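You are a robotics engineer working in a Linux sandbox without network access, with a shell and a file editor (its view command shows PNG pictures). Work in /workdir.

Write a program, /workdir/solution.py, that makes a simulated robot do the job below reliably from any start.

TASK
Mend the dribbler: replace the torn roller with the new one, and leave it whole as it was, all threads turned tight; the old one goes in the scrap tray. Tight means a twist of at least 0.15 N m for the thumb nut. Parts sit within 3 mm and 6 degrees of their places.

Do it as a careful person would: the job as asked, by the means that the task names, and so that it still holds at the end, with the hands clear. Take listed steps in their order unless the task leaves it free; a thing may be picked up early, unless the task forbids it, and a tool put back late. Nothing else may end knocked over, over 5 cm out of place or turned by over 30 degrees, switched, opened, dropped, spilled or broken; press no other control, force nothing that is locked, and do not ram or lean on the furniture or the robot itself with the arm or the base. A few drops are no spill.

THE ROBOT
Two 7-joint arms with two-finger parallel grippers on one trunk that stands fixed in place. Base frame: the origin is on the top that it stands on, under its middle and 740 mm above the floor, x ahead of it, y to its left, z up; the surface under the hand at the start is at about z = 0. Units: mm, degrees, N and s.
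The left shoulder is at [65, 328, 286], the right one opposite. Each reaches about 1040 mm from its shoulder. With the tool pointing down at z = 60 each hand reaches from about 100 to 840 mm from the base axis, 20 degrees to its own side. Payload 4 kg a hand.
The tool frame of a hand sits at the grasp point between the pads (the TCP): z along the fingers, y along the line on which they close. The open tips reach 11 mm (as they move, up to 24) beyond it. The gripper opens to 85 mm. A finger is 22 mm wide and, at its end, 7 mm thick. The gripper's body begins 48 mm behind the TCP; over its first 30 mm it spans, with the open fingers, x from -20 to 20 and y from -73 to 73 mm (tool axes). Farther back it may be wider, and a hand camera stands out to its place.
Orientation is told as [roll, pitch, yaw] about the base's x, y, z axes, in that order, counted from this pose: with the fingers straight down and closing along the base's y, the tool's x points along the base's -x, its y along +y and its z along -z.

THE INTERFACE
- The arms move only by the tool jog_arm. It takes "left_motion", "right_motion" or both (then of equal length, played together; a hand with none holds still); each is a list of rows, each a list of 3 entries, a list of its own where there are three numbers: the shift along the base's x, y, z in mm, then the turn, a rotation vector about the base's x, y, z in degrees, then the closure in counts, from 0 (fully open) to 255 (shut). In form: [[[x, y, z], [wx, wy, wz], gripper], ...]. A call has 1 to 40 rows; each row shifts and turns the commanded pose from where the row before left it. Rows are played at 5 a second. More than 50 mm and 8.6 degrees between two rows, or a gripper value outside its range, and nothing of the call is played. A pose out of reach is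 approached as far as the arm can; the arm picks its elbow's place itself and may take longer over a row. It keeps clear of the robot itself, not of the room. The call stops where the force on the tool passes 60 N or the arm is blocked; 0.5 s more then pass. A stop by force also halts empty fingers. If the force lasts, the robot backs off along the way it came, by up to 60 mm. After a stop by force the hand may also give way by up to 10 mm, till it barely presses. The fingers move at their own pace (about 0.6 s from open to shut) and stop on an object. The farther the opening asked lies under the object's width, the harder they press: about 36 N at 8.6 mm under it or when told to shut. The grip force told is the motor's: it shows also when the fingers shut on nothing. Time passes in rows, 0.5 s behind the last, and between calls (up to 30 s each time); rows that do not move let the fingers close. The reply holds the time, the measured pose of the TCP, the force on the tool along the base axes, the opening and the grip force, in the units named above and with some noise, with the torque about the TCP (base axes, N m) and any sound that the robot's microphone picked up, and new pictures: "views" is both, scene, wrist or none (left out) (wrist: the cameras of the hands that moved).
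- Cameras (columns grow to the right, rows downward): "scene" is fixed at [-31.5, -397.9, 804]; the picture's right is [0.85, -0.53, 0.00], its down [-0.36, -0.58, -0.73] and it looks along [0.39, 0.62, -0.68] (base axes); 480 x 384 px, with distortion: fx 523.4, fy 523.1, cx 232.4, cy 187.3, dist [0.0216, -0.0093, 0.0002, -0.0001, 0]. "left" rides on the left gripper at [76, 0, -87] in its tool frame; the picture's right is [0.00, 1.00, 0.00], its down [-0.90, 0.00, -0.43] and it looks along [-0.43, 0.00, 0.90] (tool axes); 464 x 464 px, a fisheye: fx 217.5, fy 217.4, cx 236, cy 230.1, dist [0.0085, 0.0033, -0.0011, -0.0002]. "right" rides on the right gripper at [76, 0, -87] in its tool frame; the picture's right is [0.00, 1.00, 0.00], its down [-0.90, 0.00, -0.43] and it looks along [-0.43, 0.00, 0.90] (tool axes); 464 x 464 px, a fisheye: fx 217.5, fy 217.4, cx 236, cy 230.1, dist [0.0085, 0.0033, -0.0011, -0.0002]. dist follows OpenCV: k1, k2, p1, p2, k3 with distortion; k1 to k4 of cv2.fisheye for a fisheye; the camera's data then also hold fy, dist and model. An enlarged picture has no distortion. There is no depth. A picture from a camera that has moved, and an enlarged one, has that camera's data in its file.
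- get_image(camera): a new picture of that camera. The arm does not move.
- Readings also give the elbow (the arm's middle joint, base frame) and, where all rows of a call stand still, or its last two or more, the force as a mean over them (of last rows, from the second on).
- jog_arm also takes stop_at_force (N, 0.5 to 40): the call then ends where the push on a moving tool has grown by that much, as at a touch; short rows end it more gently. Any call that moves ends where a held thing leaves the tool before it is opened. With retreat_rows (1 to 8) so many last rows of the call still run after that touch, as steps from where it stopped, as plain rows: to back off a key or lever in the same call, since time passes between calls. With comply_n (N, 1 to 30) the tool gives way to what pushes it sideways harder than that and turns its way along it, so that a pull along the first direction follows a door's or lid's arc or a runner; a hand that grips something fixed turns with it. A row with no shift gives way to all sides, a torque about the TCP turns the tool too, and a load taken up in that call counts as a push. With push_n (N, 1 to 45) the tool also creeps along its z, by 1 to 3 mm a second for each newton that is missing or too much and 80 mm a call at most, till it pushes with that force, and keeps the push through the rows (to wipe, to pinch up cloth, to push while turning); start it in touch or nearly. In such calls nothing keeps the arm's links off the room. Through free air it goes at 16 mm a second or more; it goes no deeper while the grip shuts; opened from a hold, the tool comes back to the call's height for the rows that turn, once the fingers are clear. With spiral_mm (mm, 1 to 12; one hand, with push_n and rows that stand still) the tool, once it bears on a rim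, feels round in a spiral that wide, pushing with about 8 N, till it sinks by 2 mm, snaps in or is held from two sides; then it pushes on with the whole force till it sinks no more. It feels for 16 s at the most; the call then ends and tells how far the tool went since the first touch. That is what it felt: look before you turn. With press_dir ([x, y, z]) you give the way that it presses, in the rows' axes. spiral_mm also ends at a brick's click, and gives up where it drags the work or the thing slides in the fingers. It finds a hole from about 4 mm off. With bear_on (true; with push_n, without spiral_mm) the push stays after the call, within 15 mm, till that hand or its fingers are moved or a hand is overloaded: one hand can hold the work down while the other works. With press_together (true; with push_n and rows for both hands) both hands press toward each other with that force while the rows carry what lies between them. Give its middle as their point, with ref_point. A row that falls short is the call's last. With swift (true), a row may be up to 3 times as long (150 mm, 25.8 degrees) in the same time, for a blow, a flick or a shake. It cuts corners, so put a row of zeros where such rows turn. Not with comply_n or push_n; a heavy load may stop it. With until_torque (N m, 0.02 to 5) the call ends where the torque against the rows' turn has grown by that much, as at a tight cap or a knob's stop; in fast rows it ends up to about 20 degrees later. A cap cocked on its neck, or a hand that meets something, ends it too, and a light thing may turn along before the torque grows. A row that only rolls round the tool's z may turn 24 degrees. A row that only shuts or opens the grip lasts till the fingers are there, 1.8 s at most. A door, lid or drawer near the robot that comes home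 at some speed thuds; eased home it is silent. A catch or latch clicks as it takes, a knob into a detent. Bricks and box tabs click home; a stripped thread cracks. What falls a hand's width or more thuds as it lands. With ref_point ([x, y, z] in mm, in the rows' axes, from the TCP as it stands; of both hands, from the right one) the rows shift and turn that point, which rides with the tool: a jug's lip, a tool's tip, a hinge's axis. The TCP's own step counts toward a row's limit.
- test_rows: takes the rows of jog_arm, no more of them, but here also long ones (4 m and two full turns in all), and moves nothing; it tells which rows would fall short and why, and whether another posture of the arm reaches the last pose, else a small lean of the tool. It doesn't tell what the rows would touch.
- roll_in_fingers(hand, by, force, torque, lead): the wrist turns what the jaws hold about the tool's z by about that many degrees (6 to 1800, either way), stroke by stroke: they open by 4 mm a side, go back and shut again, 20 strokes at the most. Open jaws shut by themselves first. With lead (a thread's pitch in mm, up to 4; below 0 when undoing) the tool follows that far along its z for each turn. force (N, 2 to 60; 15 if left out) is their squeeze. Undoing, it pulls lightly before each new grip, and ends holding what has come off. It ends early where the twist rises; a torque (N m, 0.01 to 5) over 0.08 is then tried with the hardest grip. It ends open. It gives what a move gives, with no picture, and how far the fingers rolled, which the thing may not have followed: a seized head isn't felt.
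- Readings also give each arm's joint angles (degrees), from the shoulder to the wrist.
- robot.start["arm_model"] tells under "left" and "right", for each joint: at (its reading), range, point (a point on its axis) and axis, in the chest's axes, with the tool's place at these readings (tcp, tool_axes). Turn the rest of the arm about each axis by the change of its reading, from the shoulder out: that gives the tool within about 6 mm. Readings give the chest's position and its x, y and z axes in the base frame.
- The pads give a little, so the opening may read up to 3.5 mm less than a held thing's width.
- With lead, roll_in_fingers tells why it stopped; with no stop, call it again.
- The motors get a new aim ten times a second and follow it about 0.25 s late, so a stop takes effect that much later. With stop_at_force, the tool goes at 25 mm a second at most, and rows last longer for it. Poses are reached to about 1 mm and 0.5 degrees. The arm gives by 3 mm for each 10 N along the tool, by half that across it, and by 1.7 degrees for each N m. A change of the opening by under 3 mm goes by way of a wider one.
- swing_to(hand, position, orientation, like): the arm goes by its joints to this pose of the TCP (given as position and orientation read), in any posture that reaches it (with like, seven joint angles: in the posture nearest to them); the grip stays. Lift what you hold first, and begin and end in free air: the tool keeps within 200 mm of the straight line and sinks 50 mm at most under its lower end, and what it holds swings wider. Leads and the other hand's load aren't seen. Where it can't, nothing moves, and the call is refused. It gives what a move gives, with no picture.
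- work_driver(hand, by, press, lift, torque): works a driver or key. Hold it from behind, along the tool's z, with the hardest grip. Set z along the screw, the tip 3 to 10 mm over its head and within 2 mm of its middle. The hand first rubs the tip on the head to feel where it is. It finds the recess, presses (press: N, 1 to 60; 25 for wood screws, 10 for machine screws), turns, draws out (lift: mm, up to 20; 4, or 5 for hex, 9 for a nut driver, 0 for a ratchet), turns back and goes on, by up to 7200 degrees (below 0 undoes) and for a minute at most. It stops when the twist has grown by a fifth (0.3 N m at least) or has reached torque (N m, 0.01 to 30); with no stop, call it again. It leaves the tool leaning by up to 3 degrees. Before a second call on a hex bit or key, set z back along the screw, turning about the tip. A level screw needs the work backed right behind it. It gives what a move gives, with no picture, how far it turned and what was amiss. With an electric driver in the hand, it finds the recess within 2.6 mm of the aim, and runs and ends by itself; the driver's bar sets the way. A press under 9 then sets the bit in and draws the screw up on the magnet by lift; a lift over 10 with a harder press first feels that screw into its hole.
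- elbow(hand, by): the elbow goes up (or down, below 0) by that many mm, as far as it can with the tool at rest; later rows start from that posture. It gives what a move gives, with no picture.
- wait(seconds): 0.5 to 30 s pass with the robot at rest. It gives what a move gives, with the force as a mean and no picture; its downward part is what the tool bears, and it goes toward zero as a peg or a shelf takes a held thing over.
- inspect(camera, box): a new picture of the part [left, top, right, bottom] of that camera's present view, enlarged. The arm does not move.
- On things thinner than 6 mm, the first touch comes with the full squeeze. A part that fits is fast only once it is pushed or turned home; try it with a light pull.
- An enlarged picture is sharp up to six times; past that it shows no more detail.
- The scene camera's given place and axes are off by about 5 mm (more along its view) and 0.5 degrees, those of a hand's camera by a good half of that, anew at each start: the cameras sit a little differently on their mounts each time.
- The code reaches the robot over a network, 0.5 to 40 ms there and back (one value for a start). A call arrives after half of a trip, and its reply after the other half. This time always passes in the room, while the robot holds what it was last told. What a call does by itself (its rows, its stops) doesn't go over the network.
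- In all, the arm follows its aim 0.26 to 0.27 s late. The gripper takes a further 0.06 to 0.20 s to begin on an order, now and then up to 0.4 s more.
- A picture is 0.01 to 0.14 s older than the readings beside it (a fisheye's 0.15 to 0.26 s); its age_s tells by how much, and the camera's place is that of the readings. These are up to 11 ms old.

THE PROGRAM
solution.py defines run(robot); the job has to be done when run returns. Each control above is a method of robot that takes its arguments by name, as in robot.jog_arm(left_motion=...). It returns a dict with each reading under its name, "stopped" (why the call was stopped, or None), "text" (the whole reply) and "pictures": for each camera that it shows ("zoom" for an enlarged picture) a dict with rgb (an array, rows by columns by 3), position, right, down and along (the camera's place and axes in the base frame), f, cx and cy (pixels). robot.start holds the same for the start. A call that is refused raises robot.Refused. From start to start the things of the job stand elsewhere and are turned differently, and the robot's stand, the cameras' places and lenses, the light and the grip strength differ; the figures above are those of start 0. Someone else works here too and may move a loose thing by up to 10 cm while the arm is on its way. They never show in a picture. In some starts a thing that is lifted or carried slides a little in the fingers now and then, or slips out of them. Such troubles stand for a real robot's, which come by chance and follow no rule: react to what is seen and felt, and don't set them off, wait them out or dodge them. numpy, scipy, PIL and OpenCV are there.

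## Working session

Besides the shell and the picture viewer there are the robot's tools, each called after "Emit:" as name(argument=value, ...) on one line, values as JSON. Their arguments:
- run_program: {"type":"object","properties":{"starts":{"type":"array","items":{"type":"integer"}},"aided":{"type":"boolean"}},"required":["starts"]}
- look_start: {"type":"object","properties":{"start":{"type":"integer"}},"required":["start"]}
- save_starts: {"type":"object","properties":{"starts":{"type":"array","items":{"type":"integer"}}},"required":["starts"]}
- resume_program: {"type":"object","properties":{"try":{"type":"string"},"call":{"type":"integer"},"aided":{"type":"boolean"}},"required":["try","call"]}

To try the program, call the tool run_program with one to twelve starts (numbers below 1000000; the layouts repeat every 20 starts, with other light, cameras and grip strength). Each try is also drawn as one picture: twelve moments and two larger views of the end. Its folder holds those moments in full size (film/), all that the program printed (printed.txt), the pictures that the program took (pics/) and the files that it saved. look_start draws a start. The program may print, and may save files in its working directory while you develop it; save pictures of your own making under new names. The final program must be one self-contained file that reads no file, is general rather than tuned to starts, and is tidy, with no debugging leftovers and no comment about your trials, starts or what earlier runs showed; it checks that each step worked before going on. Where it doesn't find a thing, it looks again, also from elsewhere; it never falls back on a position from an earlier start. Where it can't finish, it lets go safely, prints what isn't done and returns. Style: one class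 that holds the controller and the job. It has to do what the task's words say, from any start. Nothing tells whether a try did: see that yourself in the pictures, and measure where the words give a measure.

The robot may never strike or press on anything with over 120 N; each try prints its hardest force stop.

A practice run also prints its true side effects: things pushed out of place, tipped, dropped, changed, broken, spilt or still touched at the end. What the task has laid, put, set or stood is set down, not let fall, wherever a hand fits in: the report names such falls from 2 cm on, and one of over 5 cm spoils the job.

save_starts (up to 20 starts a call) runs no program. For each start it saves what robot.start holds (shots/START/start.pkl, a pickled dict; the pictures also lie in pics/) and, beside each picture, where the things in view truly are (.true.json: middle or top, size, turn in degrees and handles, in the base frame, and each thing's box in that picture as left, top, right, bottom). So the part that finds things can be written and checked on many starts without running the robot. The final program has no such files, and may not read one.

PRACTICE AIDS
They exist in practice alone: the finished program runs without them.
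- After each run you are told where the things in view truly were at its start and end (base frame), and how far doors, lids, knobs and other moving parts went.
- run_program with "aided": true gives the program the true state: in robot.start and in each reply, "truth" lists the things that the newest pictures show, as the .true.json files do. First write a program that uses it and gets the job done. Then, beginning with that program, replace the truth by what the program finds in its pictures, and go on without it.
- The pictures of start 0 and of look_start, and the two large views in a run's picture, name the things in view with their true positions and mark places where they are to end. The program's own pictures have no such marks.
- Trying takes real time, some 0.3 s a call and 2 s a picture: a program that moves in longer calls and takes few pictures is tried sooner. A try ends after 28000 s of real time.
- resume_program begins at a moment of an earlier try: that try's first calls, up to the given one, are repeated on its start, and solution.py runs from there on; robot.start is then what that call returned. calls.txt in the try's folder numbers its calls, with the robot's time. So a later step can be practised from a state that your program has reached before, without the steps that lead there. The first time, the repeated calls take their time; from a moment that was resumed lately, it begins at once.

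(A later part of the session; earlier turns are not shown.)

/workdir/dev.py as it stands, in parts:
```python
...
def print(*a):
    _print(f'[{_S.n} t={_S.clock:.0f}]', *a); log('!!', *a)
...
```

Emit:
run_program(starts=[0,6,10,11,16,40,271,296,231,42,47,62], aided=true)

```text
start 0: the program ran to its end; ended at 719 s after 388 calls; force stops 0; side effects: none; picture: runs/051_start0/film.png
truly, at the start (base frame, mm): new roller middle [471.0, 82.0, 9.0], turned 40.0 degrees; bearing bridge middle [360.0, 100.0, 58.0], turned -90.0 degrees; thumb nut middle [372.0, 146.0, 62.0], turned -90.0 degrees; thumb nut middle [372.0, 54.0, 62.0], turned -90.0 degrees; torn roller middle [349.0, 100.0, 40.0], turned -90.0 degrees; scrap top [445.0, -135.0, 4.0], turned -90.0 degrees; roller rest middle [300.0, -90.0, 6.0], turned -90.0 degrees; scrap tray middle [445.0, -135.0, 15.0], turned -90.0 degrees; leaflet middle [612.0, 301.0, 133.0], turned -91.0 degrees
truly, at the end (base frame, mm): new roller middle [349.0, 101.0, 40.0], turned -90.0 degrees; bearing bridge middle [360.0, 101.0, 58.0], turned -90.0 degrees; thumb nut middle [372.0, 146.0, 62.0], turned -128.0 degrees; thumb nut middle [372.0, 54.0, 62.0], turned -105.0 degrees; torn roller middle [445.0, -136.0, 13.0], turned -90.0 degrees; scrap top [445.0, -135.0, 4.0], turned -90.0 degrees; leaflet middle [612.0, 301.0, 133.0], turned -91.0 degrees; roller rest middle [300.0, -90.0, 6.0], turned -90.0 degrees; scrap tray middle [445.0, -135.0, 15.0], turned -90.0 degrees
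[386 t=716] The dribbler is mended.
[388 t=719] end

start 6: the program ran to its end; ended at 882 s after 525 calls; force stops 0; side effects: none; picture: runs/051_start6/film.png
truly, at the start (base frame, mm): new roller middle [426.0, 25.0, 15.0], turned 8.0 degrees; bearing bridge middle [360.0, 100.0, 58.0], turned -90.0 degrees; thumb nut middle [372.0, 146.0, 62.0], turned -90.0 degrees; thumb nut middle [372.0, 54.0, 62.0], turned -90.0 degrees; torn roller middle [349.0, 100.0, 40.0], turned -90.0 degrees; scrap top [445.0, -135.0, 4.0], turned -90.0 degrees; scrap tray middle [445.0, -135.0, 15.0], turned -90.0 degrees; roller rest middle [300.0, -90.0, 6.0], turned -90.0 degrees; leaflet middle [608.0, 244.0, 133.0], turned -84.0 degrees
truly, at the end (base frame, mm): new roller middle [349.0, 101.0, 40.0], turned -90.0 degrees; bearing bridge middle [361.0, 100.0, 58.0], turned -90.0 degrees; thumb nut middle [372.0, 146.0, 62.0], turned 68.0 degrees; thumb nut middle [372.0, 54.0, 62.0], turned -142.0 degrees; torn roller middle [442.0, -136.0, 13.0], turned -90.0 degrees; scrap top [445.0, -135.0, 4.0], turned -90.0 degrees; leaflet middle [614.0, 242.0, 133.0], turned -85.0 degrees; roller rest middle [300.0, -90.0, 6.0], turned -90.0 degrees; scrap tray middle [445.0, -135.0, 15.0], turned -90.0 degrees
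[65 t=138] Trying again: the thumb nut slipped out of the fingers.
[88 t=161] Trying again: the fingers did not get the thumb nut.
[152 t=295] Trying again: the thumb nut slipped out of the fingers.
[368 t=616] Trying again: the thumb nut has moved.
[398 t=659] Trying again: the thumb nut has moved.
[445 t=722] Trying again: the thumb nut had strayed out of reach.
[523 t=879] The dribbler is mended.
[525 t=882] end

start 10: the program ran to its end; ended at 873 s after 462 calls; force stops 0; side effects: none; picture: runs/051_start10/film.png
truly, at the start (base frame, mm): new roller middle [320.0, 86.0, 18.0], turned 84.0 degrees; bearing bridge middle [360.0, 100.0, 58.0], turned -90.0 degrees; thumb nut middle [372.0, 146.0, 62.0], turned -90.0 degrees; thumb nut middle [372.0, 54.0, 62.0], turned -90.0 degrees; torn roller middle [349.0, 100.0, 40.0], turned -90.0 degrees; scrap top [445.0, -135.0, 4.0], turned -90.0 degrees; leaflet middle [534.0, 278.0, 133.0], turned -87.0 degrees; roller rest middle [300.0, -90.0, 6.0], turned -90.0 degrees; scrap tray middle [445.0, -135.0, 15.0], turned -90.0 degrees
truly, at the end (base frame, mm): new roller middle [349.0, 100.0, 40.0], turned -90.0 degrees; bearing bridge middle [360.0, 99.0, 58.0], turned -89.0 degrees; thumb nut middle [372.0, 146.0, 62.0], turned -128.0 degrees; thumb nut middle [372.0, 54.0, 62.0], turned -138.0 degrees; torn roller middle [442.0, -134.0, 13.0], turned -90.0 degrees; scrap top [445.0, -135.0, 4.0], turned -90.0 degrees; leaflet middle [534.0, 278.0, 133.0], turned -87.0 degrees; roller rest middle [300.0, -90.0, 6.0], turned -90.0 degrees; scrap tray middle [445.0, -135.0, 15.0], turned -90.0 degrees
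[139 t=288] Trying again: the bridge slipped out of the fingers.
[459 t=870] The dribbler is mended.
[461 t=873] end

start 11: the program ran to its end; ended at 775 s after 424 calls; force stops 0; side effects: none; picture: runs/051_start11/film.png
truly, at the start (base frame, mm): new roller middle [461.0, -8.0, 9.0], turned -95.0 degrees; bearing bridge middle [360.0, 100.0, 58.0], turned -90.0 degrees; thumb nut middle [372.0, 146.0, 62.0], turned -90.0 degrees; thumb nut middle [372.0, 54.0, 62.0], turned -90.0 degrees; torn roller middle [349.0, 100.0, 40.0], turned -90.0 degrees; scrap top [173.0, -97.0, 4.0], turned 91.0 degrees; roller rest middle [300.0, -90.0, 6.0], turned -90.0 degrees; leaflet middle [615.0, 177.0, 133.0], turned -88.0 degrees; scrap tray middle [173.0, -97.0, 15.0], turned 91.0 degrees
truly, at the end (base frame, mm): new roller middle [349.0, 100.0, 40.0], turned -90.0 degrees; bearing bridge middle [360.0, 100.0, 58.0], turned -91.0 degrees; thumb nut middle [372.0, 146.0, 62.0], turned -127.0 degrees; thumb nut middle [372.0, 54.0, 62.0], turned -168.0 degrees; torn roller middle [170.0, -97.0, 13.0], turned -89.0 degrees; scrap top [173.0, -97.0, 4.0], turned 91.0 degrees; leaflet middle [615.0, 177.0, 133.0], turned -88.0 degrees; roller rest middle [300.0, -90.0, 6.0], turned -90.0 degrees; scrap tray middle [173.0, -97.0, 15.0], turned 91.0 degrees
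[214 t=395] Trying again: the bridge has moved.
[342 t=616] Trying again: the thumb nut slipped out of the fingers.
[422 t=772] The dribbler is mended.
[424 t=775] end

start 16: the program ran to its end; ended at 705 s after 379 calls; force stops 0; side effects: none; picture: runs/051_start16/film.png
truly, at the start (base frame, mm): new roller middle [395.0, -17.0, 9.0], turned -176.0 degrees; bearing bridge middle [360.0, 100.0, 58.0], turned -90.0 degrees; thumb nut middle [372.0, 146.0, 62.0], turned -90.0 degrees; thumb nut middle [372.0, 54.0, 62.0], turned -90.0 degrees; torn roller middle [349.0, 100.0, 40.0], turned -90.0 degrees; scrap top [445.0, -135.0, 4.0], turned -90.0 degrees; scrap tray middle [445.0, -135.0, 15.0], turned -90.0 degrees; leaflet middle [621.0, 119.0, 133.0], turned -90.0 degrees; roller rest middle [300.0, -90.0, 6.0], turned -90.0 degrees
truly, at the end (base frame, mm): new roller middle [349.0, 101.0, 40.0], turned -90.0 degrees; bearing bridge middle [359.0, 100.0, 58.0], turned -90.0 degrees; thumb nut middle [372.0, 146.0, 62.0], turned -129.0 degrees; thumb nut middle [372.0, 54.0, 62.0], turned -119.0 degrees; torn roller middle [445.0, -135.0, 13.0], turned -90.0 degrees; scrap top [445.0, -135.0, 4.0], turned -90.0 degrees; leaflet middle [621.0, 119.0, 133.0], turned -90.0 degrees; roller rest middle [300.0, -90.0, 6.0], turned -90.0 degrees; scrap tray middle [445.0, -135.0, 15.0], turned -90.0 degrees
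[377 t=702] The dribbler is mended.
[379 t=705] end

start 40: the program ran to its end; ended at 739 s after 412 calls; force stops 0; side effects: none; picture: runs/051_start40/film.png
truly, at the start (base frame, mm): new roller middle [471.0, 82.0, 9.0], turned 40.0 degrees; bearing bridge middle [360.0, 100.0, 58.0], turned -90.0 degrees; thumb nut middle [372.0, 146.0, 62.0], turned -90.0 degrees; thumb nut middle [372.0, 54.0, 62.0], turned -90.0 degrees; torn roller middle [349.0, 100.0, 40.0], turned -90.0 degrees; scrap top [445.0, -135.0, 4.0], turned -90.0 degrees; leaflet middle [612.0, 300.0, 133.0], turned -91.0 degrees; roller rest middle [300.0, -90.0, 6.0], turned -90.0 degrees; scrap tray middle [445.0, -135.0, 15.0], turned -90.0 degrees
truly, at the end (base frame, mm): new roller middle [349.0, 100.0, 40.0], turned -90.0 degrees; bearing bridge middle [360.0, 101.0, 58.0], turned -91.0 degrees; thumb nut middle [372.0, 146.0, 62.0], turned -132.0 degrees; thumb nut middle [372.0, 54.0, 62.0], turned -100.0 degrees; torn roller middle [444.0, -134.0, 13.0], turned -90.0 degrees; scrap top [445.0, -135.0, 4.0], turned -90.0 degrees; leaflet middle [612.0, 300.0, 133.0], turned -91.0 degrees; roller rest middle [300.0, -90.0, 6.0], turned -90.0 degrees; scrap tray middle [445.0, -135.0, 15.0], turned -90.0 degrees
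[410 t=736] The dribbler is mended.
[412 t=739] end

start 271: the program ran to its end; ended at 760 s after 409 calls; force stops 0; side effects: none; picture: runs/051_start271/film.png
truly, at the start (base frame, mm): new roller middle [461.0, -8.0, 9.0], turned -95.0 degrees; bearing bridge middle [360.0, 100.0, 58.0], turned -90.0 degrees; thumb nut middle [372.0, 146.0, 62.0], turned -90.0 degrees; thumb nut middle [372.0, 54.0, 62.0], turned -90.0 degrees; torn roller middle [349.0, 100.0, 40.0], turned -90.0 degrees; scrap top [173.0, -97.0, 4.0], turned 91.0 degrees; roller rest middle [300.0, -90.0, 6.0], turned -90.0 degrees; leaflet middle [615.0, 177.0, 133.0], turned -88.0 degrees; scrap tray middle [173.0, -97.0, 15.0], turned 91.0 degrees
truly, at the end (base frame, mm): new roller middle [349.0, 100.0, 40.0], turned -90.0 degrees; bearing bridge middle [360.0, 99.0, 58.0], turned -90.0 degrees; thumb nut middle [372.0, 54.0, 62.0], turned -114.0 degrees; thumb nut middle [372.0, 146.0, 62.0], turned -98.0 degrees; torn roller middle [173.0, -97.0, 13.0], turned -88.0 degrees; scrap top [173.0, -97.0, 4.0], turned 91.0 degrees; leaflet middle [615.0, 177.0, 133.0], turned -88.0 degrees; roller rest middle [300.0, -90.0, 6.0], turned -90.0 degrees; scrap tray middle [173.0, -97.0, 15.0], turned 91.0 degrees
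[324 t=591] Trying again: the thumb nut has moved.
[407 t=758] The dribbler is mended.
[409 t=760] end

start 296: the program ran to its end; ended at 718 s after 383 calls; force stops 0; side effects: none; picture: runs/051_start296/film.png
truly, at the start (base frame, mm): new roller middle [395.0, -17.0, 9.0], turned -176.0 degrees; bearing bridge middle [360.0, 100.0, 58.0], turned -90.0 degrees; thumb nut middle [372.0, 146.0, 62.0], turned -90.0 degrees; thumb nut middle [372.0, 54.0, 62.0], turned -90.0 degrees; scrap top [445.0, -135.0, 4.0], turned -90.0 degrees; leaflet middle [621.0, 119.0, 133.0], turned -90.0 degrees; scrap tray middle [445.0, -135.0, 15.0], turned -90.0 degrees; roller rest middle [300.0, -90.0, 6.0], turned -90.0 degrees
truly, at the end (base frame, mm): new roller middle [349.0, 101.0, 40.0], turned -90.0 degrees; bearing bridge middle [359.0, 100.0, 58.0], turned -90.0 degrees; thumb nut middle [372.0, 146.0, 62.0], turned -104.0 degrees; thumb nut middle [372.0, 54.0, 62.0], turned -121.0 degrees; torn roller middle [443.0, -134.0, 13.0], turned -90.0 degrees; scrap top [445.0, -135.0, 4.0], turned -90.0 degrees; leaflet middle [621.0, 119.0, 133.0], turned -90.0 degrees; roller rest middle [300.0, -90.0, 6.0], turned -90.0 degrees; scrap tray middle [445.0, -135.0, 15.0], turned -90.0 degrees
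[381 t=715] The dribbler is mended.
[383 t=718] end

start 231: the program ran to its end; ended at 718 s after 387 calls; force stops 0; side effects: none; picture: runs/051_start231/film.png
truly, at the start (base frame, mm): new roller middle [461.0, -8.0, 9.0], turned -95.0 degrees; bearing bridge middle [360.0, 100.0, 58.0], turned -90.0 degrees; thumb nut middle [372.0, 146.0, 62.0], turned -90.0 degrees; thumb nut middle [372.0, 54.0, 62.0], turned -90.0 degrees; torn roller middle [349.0, 100.0, 40.0], turned -90.0 degrees; scrap top [173.0, -97.0, 4.0], turned 91.0 degrees; leaflet middle [615.0, 177.0, 133.0], turned -88.0 degrees; roller rest middle [300.0, -90.0, 6.0], turned -90.0 degrees; scrap tray middle [173.0, -97.0, 15.0], turned 91.0 degrees
truly, at the end (base frame, mm): new roller middle [349.0, 101.0, 40.0], turned -90.0 degrees; bearing bridge middle [359.0, 101.0, 58.0], turned -90.0 degrees; thumb nut middle [372.0, 54.0, 62.0], turned 99.0 degrees; thumb nut middle [372.0, 146.0, 62.0], turned -101.0 degrees; torn roller middle [171.0, -98.0, 13.0], turned -88.0 degrees; scrap top [173.0, -97.0, 4.0], turned 91.0 degrees; leaflet middle [615.0, 177.0, 133.0], turned -88.0 degrees; roller rest middle [300.0, -90.0, 6.0], turned -90.0 degrees; scrap tray middle [173.0, -97.0, 15.0], turned 91.0 degrees
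[385 t=715] The dribbler is mended.
[387 t=718] end

start 42: the program ran to its end; ended at 930 s after 526 calls; force stops 0; side effects: none; picture: runs/051_start42/film.png
truly, at the start (base frame, mm): new roller middle [382.0, 10.0, 9.0], turned 153.0 degrees; bearing bridge middle [325.0, -99.0, 58.0], turned -45.0 degrees; thumb nut middle [301.0, -58.0, 62.0], turned -45.0 degrees; thumb nut middle [366.0, -123.0, 62.0], turned -45.0 degrees; torn roller middle [318.0, -107.0, 40.0], turned -45.0 degrees; scrap top [552.0, -205.0, 4.0], turned -45.0 degrees; leaflet middle [424.0, 151.0, 133.0], turned -51.0 degrees; roller rest middle [417.0, -276.0, 6.0], turned -45.0 degrees; scrap tray middle [552.0, -205.0, 15.0], turned -45.0 degrees
truly, at the end (base frame, mm): new roller middle [318.0, -106.0, 40.0], turned -45.0 degrees; bearing bridge middle [325.0, -98.0, 58.0], turned -45.0 degrees; thumb nut middle [301.0, -58.0, 62.0], turned 170.0 degrees; thumb nut middle [366.0, -123.0, 62.0], turned -159.0 degrees; torn roller middle [553.0, -204.0, 13.0], turned -45.0 degrees; scrap top [552.0, -205.0, 4.0], turned -45.0 degrees; leaflet middle [424.0, 151.0, 133.0], turned -51.0 degrees; roller rest middle [417.0, -276.0, 6.0], turned -45.0 degrees; scrap tray middle [552.0, -205.0, 15.0], turned -45.0 degrees
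[123 t=285] Trying again: the thumb nut slipped out of the fingers.
[177 t=353] Trying again: the bridge slipped out of the fingers.
[253 t=466] Trying again: the bridge slipped out of the fingers.
[275 t=501] Trying again: the bridge slipped out of the fingers.
[295 t=530] Trying again: the bridge slipped out of the fingers.
[524 t=928] The dribbler is mended.
[526 t=930] end

start 47: the program ran to its end; ended at 759 s after 429 calls; force stops 0; side effects: none; picture: runs/051_start47/film.png
truly, at the start (base frame, mm): new roller middle [204.0, -78.0, 9.0], turned 53.0 degrees; bearing bridge middle [360.0, 100.0, 58.0], turned -90.0 degrees; thumb nut middle [372.0, 146.0, 62.0], turned -90.0 degrees; thumb nut middle [372.0, 54.0, 62.0], turned -90.0 degrees; scrap top [445.0, -135.0, 4.0], turned -90.0 degrees; leaflet middle [580.0, 276.0, 133.0], turned -80.0 degrees; scrap tray middle [445.0, -135.0, 15.0], turned -90.0 degrees; roller rest middle [300.0, -90.0, 6.0], turned -90.0 degrees
truly, at the end (base frame, mm): new roller middle [349.0, 100.0, 40.0], turned -90.0 degrees; bearing bridge middle [360.0, 100.0, 58.0], turned -89.0 degrees; thumb nut middle [372.0, 146.0, 62.0], turned -131.0 degrees; thumb nut middle [372.0, 54.0, 62.0], turned 131.0 degrees; torn roller middle [441.0, -134.0, 13.0], turned -90.0 degrees; scrap top [445.0, -135.0, 4.0], turned -90.0 degrees; leaflet middle [580.0, 276.0, 133.0], turned -80.0 degrees; roller rest middle [300.0, -90.0, 6.0], turned -90.0 degrees; scrap tray middle [445.0, -135.0, 15.0], turned -90.0 degrees
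[226 t=406] Trying again: the bridge slipped out of the fingers.
[427 t=756] The dribbler is mended.
[429 t=759] end

start 62: the program ran to its end; ended at 740 s after 387 calls; force stops 0; side effects: none; picture: runs/051_start62/film.png
truly, at the start (base frame, mm): new roller middle [382.0, 10.0, 9.0], turned 153.0 degrees; bearing bridge middle [325.0, -99.0, 58.0], turned -45.0 degrees; thumb nut middle [301.0, -58.0, 62.0], turned -45.0 degrees; thumb nut middle [366.0, -123.0, 62.0], turned -45.0 degrees; torn roller middle [318.0, -107.0, 40.0], turned -45.0 degrees; scrap top [552.0, -205.0, 4.0], turned -45.0 degrees; leaflet middle [424.0, 151.0, 133.0], turned -51.0 degrees; roller rest middle [417.0, -276.0, 6.0], turned -45.0 degrees; scrap tray middle [552.0, -205.0, 15.0], turned -45.0 degrees
truly, at the end (base frame, mm): new roller middle [317.0, -107.0, 40.0], turned -45.0 degrees; bearing bridge middle [325.0, -99.0, 58.0], turned -45.0 degrees; thumb nut middle [301.0, -58.0, 62.0], turned 161.0 degrees; thumb nut middle [366.0, -123.0, 62.0], turned -48.0 degrees; torn roller middle [554.0, -203.0, 13.0], turned -45.0 degrees; scrap top [552.0, -205.0, 4.0], turned -45.0 degrees; leaflet middle [424.0, 151.0, 133.0], turned -51.0 degrees; roller rest middle [417.0, -276.0, 6.0], turned -45.0 degrees; scrap tray middle [552.0, -205.0, 15.0], turned -45.0 degrees
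[385 t=738] The dribbler is mended.
[387 t=740] end
```

```bash
cd /workdir && python3 t66.py 051; for s in 6 10 11 42 47; do echo == $s; grep -B4 "slipped" runs/051_start$s/log.txt | grep -v " fit " | cut -c1-230; done
```

```text
051_start11 [-111.   39.   29.] -> [-111.   39.   55.] [((-111, 38, 7), 0)]
051_start42 [ 12.  46. 103.] -> [  4. 126.  64.] [((83, 167, 7), 180)]
051_start6 [ 12. -46. 102.] -> [-110.  -50.   64.] [((-87, -51, 7), 0)]
051_start6 [12. 46. 87.] -> [ 11.  45. 102.] [((-1, 45, 67), 90)]
== 6
   #64 test_rows every row is in reach
   = [250.   50.   27.5] [ 0.   0.  -8.6]
  > carry [250.   50.   27.5] [ 0.   0.  -8.6]
   #65 138 11r  [249.8, 49.8, 63.9] [0.2, -0.2, -8.5] F [0.0, -0.3, -0.1] M [-0.01, 0.02, 0.01] w 19.2 ff 0.0 j7 55.4 ez 534 
 !! Trying again: the thumb nut slipped out of the fingers.
--
  #149 292 13r  [372.5, 145.9, 87.3] [0.3, -0.3, -2.9] F [2.4, -0.5, 0.1] M [-0.03, -0.07, -0.03] w 23.6 ff 35.1 j7 88.4 ez 509 
  #150 293 4r  [371.9, 145.7, 91.3] [0.2, -0.3, -2.9] F [2.75, 0.08, -0.57] M [-0.01, -0.08, 0.04] w 23.6 ff 36.1 j7 88.5 ez 510 
  #151 294 1r  [372.2, 146.0, 87.4] [0.3, -0.3, -3.0] F [3.1, -1.0, 1.2] M [0.02, -0.02, 0.04] w 23.6 ff 35.5 j7 88.3 ez 508 
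  #152 295 2r  [371.3, 145.4, 102.4] [0.2, -0.1, -2.9] F [0.0, 0.1, 0.7] M [-0.01, 0.0, 0.02] w 2.1 ff 3.2 j7 89.1 ez 517 
 !! Trying again: the thumb nut slipped out of the fingers.
== 10
   #138 test_rows every row is in reach
   = [145.11 131.56  35.91] [   0.08  -11.93 -179.84]
  > carry [145.11 131.56  35.91] [   0.08  -11.93 -179.84]
   #139 288 16r  [237.1, 119.4, 76.7] [0.1, -11.9, -141.9] F [-0.7, 0.7, -0.3] M [0.03, -0.02, 0.01] w 19.9 ff 0.0 j7 -11.6 ez 576 stopped in row 11 (right hand): the held thing left the tool; the commanded pose is now the measure
 !! Trying again: the bridge slipped out of the fingers.
== 11
      #339 612 9r {'stop_at_force': 4} [249.5, 139.2, 28.8] [-0.1, 0.1, 15.0] F [0.2, 0.8, 0.2] M [0.01, -0.02, 0.01] w 36.4 ff 0.1 j7 107.5 ez 568 
      #340 613 1r  [249.6, 139.1, 28.6] [-0.1, 0.1, 15.0] F [-0.13, 0.06, 0.08] M [0.03, 0.02, 0.05] w 24.1 ff 43.7 j7 107.5 ez 568 
      #341 614 1r  [249.6, 139.1, 28.6] [-0.1, 0.1, 15.0] F [0.17, -0.35, -0.06] M [-0.01, 0.01, -0.01] w 24.1 ff 18.9 j7 107.5 ez 568 
      #342 616 5r {'stop_at_force': 15} [249.2, 139.4, 54.6] [0.0, 0.0, 15.1] F [-0.4, -0.1, 0.1] M [-0.04, 0.02, 0.0] w 20.4 ff 0.0 j7 108.2 ez 580 stopped in row 5 (right hand): the held thing left the tool; the commanded pose i
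 !! Trying again: the thumb nut slipped out of the fingers.
== 42
   #122 test_rows every row is in reach
   = [230.    0.   27.5] [  0.     0.   -11.58]
  > carry [230.    0.   27.5] [  0.     0.   -11.58]
   #123 285 10r  [239.2, -6.9, 64.2] [0.2, 0.0, -11.5] F [0.3, 0.4, -0.6] M [-0.04, -0.01, 0.01] w 20.4 ff 0.1 j7 51.7 ez 565 stopped in row 10 (right hand): the held thing left the tool; the commanded pose is now the measured one
 !! Trying again: the thumb nut slipped out of the fingers.
--
   #176 test_rows every row is in reach
   = [195.79  -3.73  38.07] [  0.08  11.98 -44.87]
  > carry [195.79  -3.73  38.07] [  0.08  11.98 -44.87]
   #177 353 26r  [194.5, -2.6, 76.3] [0.3, 12.1, -45.0] F [0.0, -0.4, -0.7] M [0.01, -0.03, -0.02] w 20.3 ff 0.1 j7 35.7 ez 617 stopped in row 26 (right hand): the held thing left the tool; the commanded pose is now the measured o
 !! Trying again: the bridge slipped out of the fingers.
--
     #252 462 5r {'stop_at_force': 15} [196.0, 6.0, 60.8] [-0.1, 0.2, 41.8] F [0.1, 0.3, -0.5] M [-0.01, 0.01, -0.04] w 30.2 ff 16.0 j7 143.1 ez 644 
  > bring_over [325.34 -98.9   46.  ] [ 0.    0.   44.94] 28
   > carry [325.36 -98.84  80.62] [   0.04    0.04 -135.04]
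    #253 466 26r  [282.3, -61.3, 112.1] [-0.3, 0.2, -73.3] F [0.5, 0.5, 0.1] M [-0.01, 0.03, 0.0] w 25.9 ff 0.1 j7 71.4 ez 672 stopped in row 19 (right hand): the held thing left the tool; the commanded pose is now the measured on
 !! Trying again: the bridge slipped out of the fingers.
--
  > bring_over [325.34 -98.9   46.  ] [ 0.    0.   44.94] 28
   > carry [326.11 -98.35  80.49] [  -0.26    0.07 -135.14]
    #274 498 16r  [269.9, -41.5, 111.3] [1.1, -9.0, -69.5] F [-0.1, 0.5, 0.2] M [-0.03, -0.01, 0.02] w 28.9 ff 0.0 j7 42.8 ez 664 stopped in row 8 (right hand): the held thing left the tool; the commanded pose is now the measured 
    #275 501 10r  [324.2, -98.6, 112.8] [-0.4, 0.0, -135.3] F [-0.8, -0.2, -0.3] M [-0.01, -0.02, -0.01] w 26.5 ff 0.0 j7 13.1 ez 674 
 !! Trying again: the bridge slipped out of the fingers.
--
     #294 527 5r {'stop_at_force': 15} [254.4, -25.6, 61.4] [0.3, 0.4, -44.5] F [-0.1, 0.6, 0.0] M [-0.01, 0.02, -0.03] w 29.8 ff 15.7 j7 81.3 ez 652 
  > bring_over [325.34 -98.9   46.  ] [ 0.    0.   44.94] 28
   > carry [325.03 -99.23  81.21] [  -0.03   -0.07 -134.89]
    #295 530 15r  [291.3, -62.8, 112.7] [0.3, 0.1, -91.8] F [0.1, -0.4, 0.3] M [-0.03, 0.03, -0.02] w 26.1 ff 0.1 j7 50.0 ez 672 stopped in row 10 (right hand): the held thing left the tool; the commanded pose is now the measured 
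 !! Trying again: the bridge slipped out of the fingers.
== 47
  > bring_over [360.01  99.91  46.  ] [ 0.    0.   -0.05] 28
   > carry [359.86  99.95  80.59] [  0.06   0.02 179.92]
    #225 405 13r  [305.2, 82.2, 90.9] [0.2, 0.0, -179.9] F [1.1, 0.3, 1.1] M [0.03, 0.09, -0.01] w 27.7 ff 2.4 j7 -62.4 ez 621 stopped in row 10 (right hand): the held thing left the tool; the commanded pose is now the measured on
    #226 406 5r  [359.1, 98.5, 112.6] [-0.1, 0.0, 179.9] F [0.3, 0.2, 0.3] M [-0.02, 0.01, -0.01] w 25.3 ff 0.1 j7 -57.8 ez 608 
 !! Trying again: the bridge slipped out of the fingers.
```

```bash
cd /workdir && cp main.py main_lightgrip.py && cp main_v9.py main.py && cp main.py solution.py && md5sum solution.py && awk 'length>120' solution.py | wc -l && grep -n -i -E "truth|open\(|pickle|import time|sleep" solution.py; python3 -m pyflakes solution.py 2>&1 | head; wc -l solution.py
```

```text
bc7c83ba9ed69b8423cf033a9ec33aa0  solution.py
0
python3.13: No module named pyflakes
1593 solution.py
```

Emit:
run_program(starts=[68,69,70,71,72,73,74,75,76,77,78,79])

```text
start 68: the program ran to its end; ended at 748 s after 400 calls; force stops 0; side effects: none; picture: runs/052_start68/film.png
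truly, at the start (base frame, mm): new roller middle [428.0, 157.0, 9.0], turned -68.0 degrees; bearing bridge middle [360.0, 100.0, 58.0], turned -90.0 degrees; thumb nut middle [372.0, 146.0, 62.0], turned -90.0 degrees; thumb nut middle [372.0, 54.0, 62.0], turned -90.0 degrees; torn roller middle [349.0, 100.0, 40.0], turned -90.0 degrees; scrap top [445.0, -135.0, 4.0], turned -90.0 degrees; scrap tray middle [445.0, -135.0, 15.0], turned -90.0 degrees; leaflet middle [625.0, 126.0, 133.0], turned -89.0 degrees; roller rest middle [300.0, -90.0, 6.0], turned -90.0 degrees
truly, at the end (base frame, mm): new roller middle [349.0, 100.0, 40.0], turned -90.0 degrees; bearing bridge middle [360.0, 99.0, 58.0], turned -90.0 degrees; thumb nut middle [372.0, 146.0, 62.0], turned -127.0 degrees; thumb nut middle [372.0, 54.0, 62.0], turned -116.0 degrees; torn roller middle [442.0, -135.0, 13.0], turned -90.0 degrees; scrap top [445.0, -135.0, 4.0], turned -90.0 degrees; leaflet middle [625.0, 126.0, 133.0], turned -89.0 degrees; roller rest middle [300.0, -90.0, 6.0], turned -90.0 degrees; scrap tray middle [445.0, -135.0, 15.0], turned -90.0 degrees
The dribbler is mended.

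start 69: the program ran to its end; ended at 730 s after 396 calls; force stops 0; side effects: none; picture: runs/052_start69/film.png
truly, at the start (base frame, mm): new roller middle [207.0, 133.0, 9.0], turned 114.0 degrees; bearing bridge middle [360.0, 100.0, 58.0], turned -90.0 degrees; thumb nut middle [372.0, 146.0, 62.0], turned -90.0 degrees; thumb nut middle [372.0, 54.0, 62.0], turned -90.0 degrees; scrap top [445.0, -135.0, 4.0], turned -90.0 degrees; leaflet middle [535.0, 278.0, 133.0], turned -91.0 degrees; roller rest middle [300.0, -90.0, 6.0], turned -90.0 degrees; scrap tray middle [445.0, -135.0, 15.0], turned -90.0 degrees
truly, at the end (base frame, mm): new roller middle [349.0, 101.0, 40.0], turned -90.0 degrees; bearing bridge middle [359.0, 99.0, 58.0], turned -90.0 degrees; thumb nut middle [372.0, 146.0, 62.0], turned -129.0 degrees; thumb nut middle [372.0, 54.0, 62.0], turned -138.0 degrees; torn roller middle [447.0, -134.0, 13.0], turned -90.0 degrees; scrap top [445.0, -135.0, 4.0], turned -90.0 degrees; leaflet middle [535.0, 278.0, 133.0], turned -91.0 degrees; roller rest middle [300.0, -90.0, 6.0], turned -90.0 degrees; scrap tray middle [445.0, -135.0, 15.0], turned -90.0 degrees
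The dribbler is mended.

start 70: the program ran to its end; ended at 702 s after 374 calls; force stops 0; side effects: none; picture: runs/052_start70/film.png
truly, at the start (base frame, mm): new roller middle [320.0, 86.0, 18.0], turned 84.0 degrees; bearing bridge middle [360.0, 100.0, 58.0], turned -90.0 degrees; thumb nut middle [372.0, 146.0, 62.0], turned -90.0 degrees; thumb nut middle [372.0, 54.0, 62.0], turned -90.0 degrees; torn roller middle [349.0, 100.0, 40.0], turned -90.0 degrees; scrap top [445.0, -135.0, 4.0], turned -90.0 degrees; leaflet middle [534.0, 278.0, 133.0], turned -87.0 degrees; scrap tray middle [445.0, -135.0, 15.0], turned -90.0 degrees; roller rest middle [300.0, -90.0, 6.0], turned -90.0 degrees
truly, at the end (base frame, mm): new roller middle [349.0, 100.0, 40.0], turned -90.0 degrees; bearing bridge middle [359.0, 101.0, 58.0], turned -90.0 degrees; thumb nut middle [372.0, 146.0, 62.0], turned -126.0 degrees; thumb nut middle [372.0, 54.0, 62.0], turned -138.0 degrees; torn roller middle [444.0, -134.0, 13.0], turned -90.0 degrees; scrap top [445.0, -135.0, 4.0], turned -90.0 degrees; leaflet middle [534.0, 278.0, 133.0], turned -87.0 degrees; roller rest middle [300.0, -90.0, 6.0], turned -90.0 degrees; scrap tray middle [445.0, -135.0, 15.0], turned -90.0 degrees
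The dribbler is mended.

start 71: the program ran to its end; ended at 700 s after 368 calls; force stops 0; side effects: none; picture: runs/052_start71/film.png
truly, at the start (base frame, mm): new roller middle [461.0, -8.0, 9.0], turned -95.0 degrees; bearing bridge middle [360.0, 100.0, 58.0], turned -90.0 degrees; thumb nut middle [372.0, 146.0, 62.0], turned -90.0 degrees; thumb nut middle [372.0, 54.0, 62.0], turned -90.0 degrees; torn roller middle [349.0, 100.0, 40.0], turned -90.0 degrees; scrap top [173.0, -97.0, 4.0], turned 91.0 degrees; leaflet middle [615.0, 177.0, 133.0], turned -88.0 degrees; roller rest middle [300.0, -90.0, 6.0], turned -90.0 degrees; scrap tray middle [173.0, -97.0, 15.0], turned 91.0 degrees
truly, at the end (base frame, mm): new roller middle [349.0, 101.0, 40.0], turned -90.0 degrees; bearing bridge middle [360.0, 101.0, 58.0], turned -90.0 degrees; thumb nut middle [372.0, 146.0, 62.0], turned -110.0 degrees; thumb nut middle [372.0, 54.0, 62.0], turned -165.0 degrees; torn roller middle [173.0, -97.0, 13.0], turned -89.0 degrees; scrap top [173.0, -97.0, 4.0], turned 91.0 degrees; leaflet middle [615.0, 177.0, 133.0], turned -88.0 degrees; roller rest middle [300.0, -90.0, 6.0], turned -90.0 degrees; scrap tray middle [173.0, -97.0, 15.0], turned 91.0 degrees
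The dribbler is mended.

start 72: the program ran to its end; ended at 723 s after 380 calls; force stops 0; side effects: none; picture: runs/052_start72/film.png
truly, at the start (base frame, mm): new roller middle [493.0, -122.0, 9.0], turned 166.0 degrees; bearing bridge middle [361.0, -134.0, 58.0], turned -45.0 degrees; thumb nut middle [337.0, -93.0, 62.0], turned -45.0 degrees; thumb nut middle [402.0, -158.0, 62.0], turned -45.0 degrees; torn roller middle [353.0, -142.0, 40.0], turned -45.0 degrees; scrap top [587.0, -240.0, 4.0], turned -45.0 degrees; roller rest middle [453.0, -311.0, 6.0], turned -45.0 degrees; leaflet middle [469.0, 117.0, 133.0], turned -44.0 degrees; scrap tray middle [587.0, -240.0, 15.0], turned -45.0 degrees
truly, at the end (base frame, mm): new roller middle [352.0, -142.0, 40.0], turned -45.0 degrees; bearing bridge middle [359.0, -134.0, 58.0], turned -45.0 degrees; thumb nut middle [337.0, -93.0, 62.0], turned -59.0 degrees; thumb nut middle [402.0, -158.0, 62.0], turned 171.0 degrees; torn roller middle [589.0, -238.0, 13.0], turned -45.0 degrees; scrap top [587.0, -240.0, 4.0], turned -45.0 degrees; leaflet middle [469.0, 117.0, 133.0], turned -44.0 degrees; roller rest middle [453.0, -311.0, 6.0], turned -45.0 degrees; scrap tray middle [587.0, -240.0, 15.0], turned -45.0 degrees
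The dribbler is mended.

start 73: the program ran to its end; ended at 705 s after 382 calls; force stops 0; side effects: none; picture: runs/052_start73/film.png
truly, at the start (base frame, mm): new roller middle [326.0, -30.0, 9.0], turned -179.0 degrees; bearing bridge middle [360.0, 100.0, 58.0], turned -90.0 degrees; thumb nut middle [372.0, 146.0, 62.0], turned -90.0 degrees; thumb nut middle [372.0, 54.0, 62.0], turned -90.0 degrees; torn roller middle [349.0, 100.0, 40.0], turned -90.0 degrees; scrap top [445.0, -135.0, 4.0], turned -90.0 degrees; scrap tray middle [445.0, -135.0, 15.0], turned -90.0 degrees; leaflet middle [585.0, 185.0, 133.0], turned -85.0 degrees; roller rest middle [300.0, -90.0, 6.0], turned -90.0 degrees
truly, at the end (base frame, mm): new roller middle [349.0, 101.0, 40.0], turned -90.0 degrees; bearing bridge middle [359.0, 99.0, 58.0], turned -90.0 degrees; thumb nut middle [372.0, 146.0, 62.0], turned -127.0 degrees; thumb nut middle [372.0, 54.0, 62.0], turned -139.0 degrees; torn roller middle [443.0, -135.0, 13.0], turned -90.0 degrees; scrap top [445.0, -135.0, 4.0], turned -90.0 degrees; leaflet middle [585.0, 185.0, 133.0], turned -85.0 degrees; roller rest middle [300.0, -90.0, 6.0], turned -90.0 degrees; scrap tray middle [445.0, -135.0, 15.0], turned -90.0 degrees
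The dribbler is mended.

start 74: the program ran to its end; ended at 209 s after 108 calls; force stops 0; side effects: none; picture: runs/052_start74/film.png
truly, at the start (base frame, mm): new roller middle [200.0, -131.0, 9.0], turned -42.0 degrees; bearing bridge middle [360.0, 100.0, 58.0], turned -90.0 degrees; thumb nut middle [372.0, 146.0, 62.0], turned -90.0 degrees; thumb nut middle [372.0, 54.0, 62.0], turned -90.0 degrees; torn roller middle [349.0, 100.0, 40.0], turned -90.0 degrees; scrap top [445.0, -135.0, 4.0], turned -90.0 degrees; leaflet middle [534.0, 188.0, 133.0], turned -80.0 degrees; scrap tray middle [445.0, -135.0, 15.0], turned -90.0 degrees; roller rest middle [300.0, -90.0, 6.0], turned -90.0 degrees
truly, at the end (base frame, mm): new roller middle [200.0, -131.0, 9.0], turned -42.0 degrees; bearing bridge middle [360.0, 100.0, 58.0], turned -90.0 degrees; thumb nut middle [372.0, 146.0, 62.0], turned -90.0 degrees; thumb nut middle [372.0, 54.0, 62.0], turned -90.0 degrees; scrap top [445.0, -135.0, 4.0], turned -90.0 degrees; roller rest middle [300.0, -90.0, 6.0], turned -90.0 degrees; scrap tray middle [445.0, -135.0, 15.0], turned -90.0 degrees; leaflet middle [534.0, 188.0, 133.0], turned -80.0 degrees
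  return _methods._mean(a, axis=axis, dtype=dtype,
  ret = ret.dtype.type(ret / rcount)
Trying again: the dribbler is not to be seen.
Trying again: the dribbler is not to be seen.
Trying again: the dribbler is not to be seen.
Trying again: the dribbler is not to be seen.
Trying again: the dribbler is not to be seen.
Trying again: the dribbler is not to be seen.
Trying again: the dribbler is not to be seen.
Trying again: the dribbler is not to be seen.
Trying again: the dribbler is not to be seen.
Trying again: the dribbler is not to be seen.
Stopped: the step failed every time. Not done: measure where it stands; take the first nut off; take the second nut off; take the bridge off; put the torn roller in the scrap tray; seat the new roller; put the bridge back; screw the first nut tight; screw the second nut tight.

start 75: the program ran to its end; ended at 714 s after 374 calls; force stops 0; side effects: none; picture: runs/052_start75/film.png
truly, at the start (base frame, mm): new roller middle [179.0, 10.0, 9.0], turned -148.0 degrees; bearing bridge middle [360.0, 100.0, 58.0], turned -90.0 degrees; thumb nut middle [372.0, 146.0, 62.0], turned -90.0 degrees; thumb nut middle [372.0, 54.0, 62.0], turned -90.0 degrees; torn roller middle [349.0, 100.0, 40.0], turned -90.0 degrees; scrap top [445.0, -135.0, 4.0], turned -90.0 degrees; leaflet middle [578.0, 297.0, 133.0], turned -89.0 degrees; scrap tray middle [445.0, -135.0, 15.0], turned -90.0 degrees; roller rest middle [300.0, -90.0, 6.0], turned -90.0 degrees
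truly, at the end (base frame, mm): new roller middle [349.0, 101.0, 40.0], turned -90.0 degrees; bearing bridge middle [361.0, 100.0, 58.0], turned -90.0 degrees; thumb nut middle [372.0, 146.0, 62.0], turned -133.0 degrees; thumb nut middle [372.0, 54.0, 62.0], turned -109.0 degrees; torn roller middle [448.0, -134.0, 13.0], turned -90.0 degrees; scrap top [445.0, -135.0, 4.0], turned -90.0 degrees; leaflet middle [578.0, 297.0, 133.0], turned -89.0 degrees; roller rest middle [300.0, -90.0, 6.0], turned -90.0 degrees; scrap tray middle [445.0, -135.0, 15.0], turned -90.0 degrees
The dribbler is mended.

start 76: the program ran to its end; ended at 717 s after 392 calls; force stops 0; side effects: none; picture: runs/052_start76/film.png
truly, at the start (base frame, mm): new roller middle [395.0, -17.0, 9.0], turned -176.0 degrees; bearing bridge middle [360.0, 100.0, 58.0], turned -90.0 degrees; thumb nut middle [372.0, 146.0, 62.0], turned -90.0 degrees; thumb nut middle [372.0, 54.0, 62.0], turned -90.0 degrees; torn roller middle [349.0, 100.0, 40.0], turned -90.0 degrees; scrap top [445.0, -135.0, 4.0], turned -90.0 degrees; leaflet middle [621.0, 119.0, 133.0], turned -90.0 degrees; scrap tray middle [445.0, -135.0, 15.0], turned -90.0 degrees; roller rest middle [300.0, -90.0, 6.0], turned -90.0 degrees
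truly, at the end (base frame, mm): new roller middle [349.0, 100.0, 40.0], turned -90.0 degrees; bearing bridge middle [359.0, 100.0, 58.0], turned -90.0 degrees; thumb nut middle [372.0, 146.0, 62.0], turned -124.0 degrees; thumb nut middle [372.0, 54.0, 62.0], turned -119.0 degrees; torn roller middle [445.0, -135.0, 13.0], turned -90.0 degrees; scrap top [445.0, -135.0, 4.0], turned -90.0 degrees; leaflet middle [621.0, 119.0, 133.0], turned -90.0 degrees; roller rest middle [300.0, -90.0, 6.0], turned -90.0 degrees; scrap tray middle [445.0, -135.0, 15.0], turned -90.0 degrees
Trying again: the bridge slipped out of the fingers.
The dribbler is mended.

start 77: the program ran to its end; ended at 731 s after 405 calls; force stops 0; side effects: none; picture: runs/052_start77/film.png
truly, at the start (base frame, mm): new roller middle [395.0, 148.0, 9.0], turned -101.0 degrees; bearing bridge middle [310.0, 50.0, 58.0], turned -90.0 degrees; thumb nut middle [322.0, 96.0, 62.0], turned -90.0 degrees; thumb nut middle [322.0, 4.0, 62.0], turned -90.0 degrees; torn roller middle [299.0, 50.0, 40.0], turned -90.0 degrees; scrap top [395.0, -185.0, 4.0], turned -90.0 degrees; leaflet middle [543.0, 123.0, 133.0], turned -91.0 degrees; scrap tray middle [395.0, -185.0, 15.0], turned -90.0 degrees; roller rest middle [250.0, -140.0, 6.0], turned -90.0 degrees
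truly, at the end (base frame, mm): new roller middle [299.0, 51.0, 40.0], turned -90.0 degrees; bearing bridge middle [311.0, 50.0, 58.0], turned -90.0 degrees; thumb nut middle [322.0, 96.0, 62.0], turned -135.0 degrees; thumb nut middle [322.0, 4.0, 62.0], turned -130.0 degrees; torn roller middle [395.0, -185.0, 13.0], turned -90.0 degrees; scrap top [395.0, -185.0, 4.0], turned -90.0 degrees; leaflet middle [543.0, 123.0, 133.0], turned -91.0 degrees; roller rest middle [250.0, -140.0, 6.0], turned -90.0 degrees; scrap tray middle [395.0, -185.0, 15.0], turned -90.0 degrees
Trying again: the thumb nut slipped out of the fingers.
Trying again: the thumb nut has moved.
The dribbler is mended.

start 78: the program ran to its end; ended at 699 s after 372 calls; force stops 0; side effects: none; picture: runs/052_start78/film.png
truly, at the start (base frame, mm): new roller middle [169.0, -132.0, 9.0], turned 106.0 degrees; bearing bridge middle [360.0, 100.0, 58.0], turned -90.0 degrees; thumb nut middle [372.0, 146.0, 62.0], turned -90.0 degrees; thumb nut middle [372.0, 54.0, 62.0], turned -90.0 degrees; torn roller middle [349.0, 100.0, 40.0], turned -90.0 degrees; scrap top [445.0, -135.0, 4.0], turned -90.0 degrees; leaflet middle [567.0, 242.0, 133.0], turned -97.0 degrees; scrap tray middle [445.0, -135.0, 15.0], turned -90.0 degrees; roller rest middle [300.0, -90.0, 6.0], turned -90.0 degrees
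truly, at the end (base frame, mm): new roller middle [349.0, 101.0, 40.0], turned -90.0 degrees; bearing bridge middle [361.0, 100.0, 58.0], turned -90.0 degrees; thumb nut middle [372.0, 146.0, 62.0], turned -127.0 degrees; thumb nut middle [372.0, 54.0, 62.0], turned -138.0 degrees; torn roller middle [444.0, -135.0, 13.0], turned -90.0 degrees; scrap top [445.0, -135.0, 4.0], turned -90.0 degrees; leaflet middle [567.0, 242.0, 133.0], turned -97.0 degrees; roller rest middle [300.0, -90.0, 6.0], turned -90.0 degrees; scrap tray middle [445.0, -135.0, 15.0], turned -90.0 degrees
The dribbler is mended.

start 79: the program ran to its end; ended at 726 s after 392 calls; force stops 0; side effects: none; picture: runs/052_start79/film.png
truly, at the start (base frame, mm): new roller middle [335.0, 178.0, 18.0], turned 162.0 degrees; bearing bridge middle [360.0, 100.0, 58.0], turned -90.0 degrees; thumb nut middle [372.0, 146.0, 62.0], turned -90.0 degrees; thumb nut middle [372.0, 54.0, 62.0], turned -90.0 degrees; torn roller middle [349.0, 100.0, 40.0], turned -90.0 degrees; scrap top [445.0, -135.0, 4.0], turned -90.0 degrees; leaflet middle [549.0, 276.0, 133.0], turned -80.0 degrees; roller rest middle [300.0, -90.0, 6.0], turned -90.0 degrees; scrap tray middle [445.0, -135.0, 15.0], turned -90.0 degrees
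truly, at the end (base frame, mm): new roller middle [349.0, 101.0, 40.0], turned -90.0 degrees; bearing bridge middle [359.0, 101.0, 58.0], turned -90.0 degrees; thumb nut middle [372.0, 146.0, 62.0], turned -127.0 degrees; thumb nut middle [372.0, 54.0, 62.0], turned -133.0 degrees; torn roller middle [446.0, -135.0, 13.0], turned -90.0 degrees; scrap top [445.0, -135.0, 4.0], turned -90.0 degrees; leaflet middle [549.0, 276.0, 133.0], turned -80.0 degrees; roller rest middle [300.0, -90.0, 6.0], turned -90.0 degrees; scrap tray middle [445.0, -135.0, 15.0], turned -90.0 degrees
The dribbler is mended.
```

```bash
cd /workdir && ls runs/052_start74/pics | head -20; ls runs/052_start74; python3 - <<'EOF'
import cv2, glob, numpy as np
fs = sorted(glob.glob('runs/052_start74/pics/*.png'))[:8]
ims = [cv2.resize(cv2.imread(f), (464,464)) for f in fs]
print(fs)
cv2.imwrite('m.png', np.vstack([np.hstack(ims[:4]), np.hstack(ims[4:8])]))
EOF
```

```text
000_left.json
000_left.png
000_right.json
000_right.png
000_scene.json
000_scene.png
001_left.json
001_left.png
002_right.json
002_right.png
007_right.json
007_right.png
009_right.json
009_right.png
012_right.json
012_right.png
015_right.json
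015_right.png
017_right.json
017_right.png
calls.txt
film
film.png
pics
printed.txt
solution.py
['runs/052_start74/pics/000_left.png', 'runs/052_start74/pics/000_right.png', 'runs/052_start74/pics/000_scene.png', 'runs/052_start74/pics/001_left.png', 'runs/052_start74/pics/002_right.png', 'runs/052_start74/pics/007_right.png', 'runs/052_start74/pics/009_right.png', 'runs/052_start74/pics/012_right.png']
```

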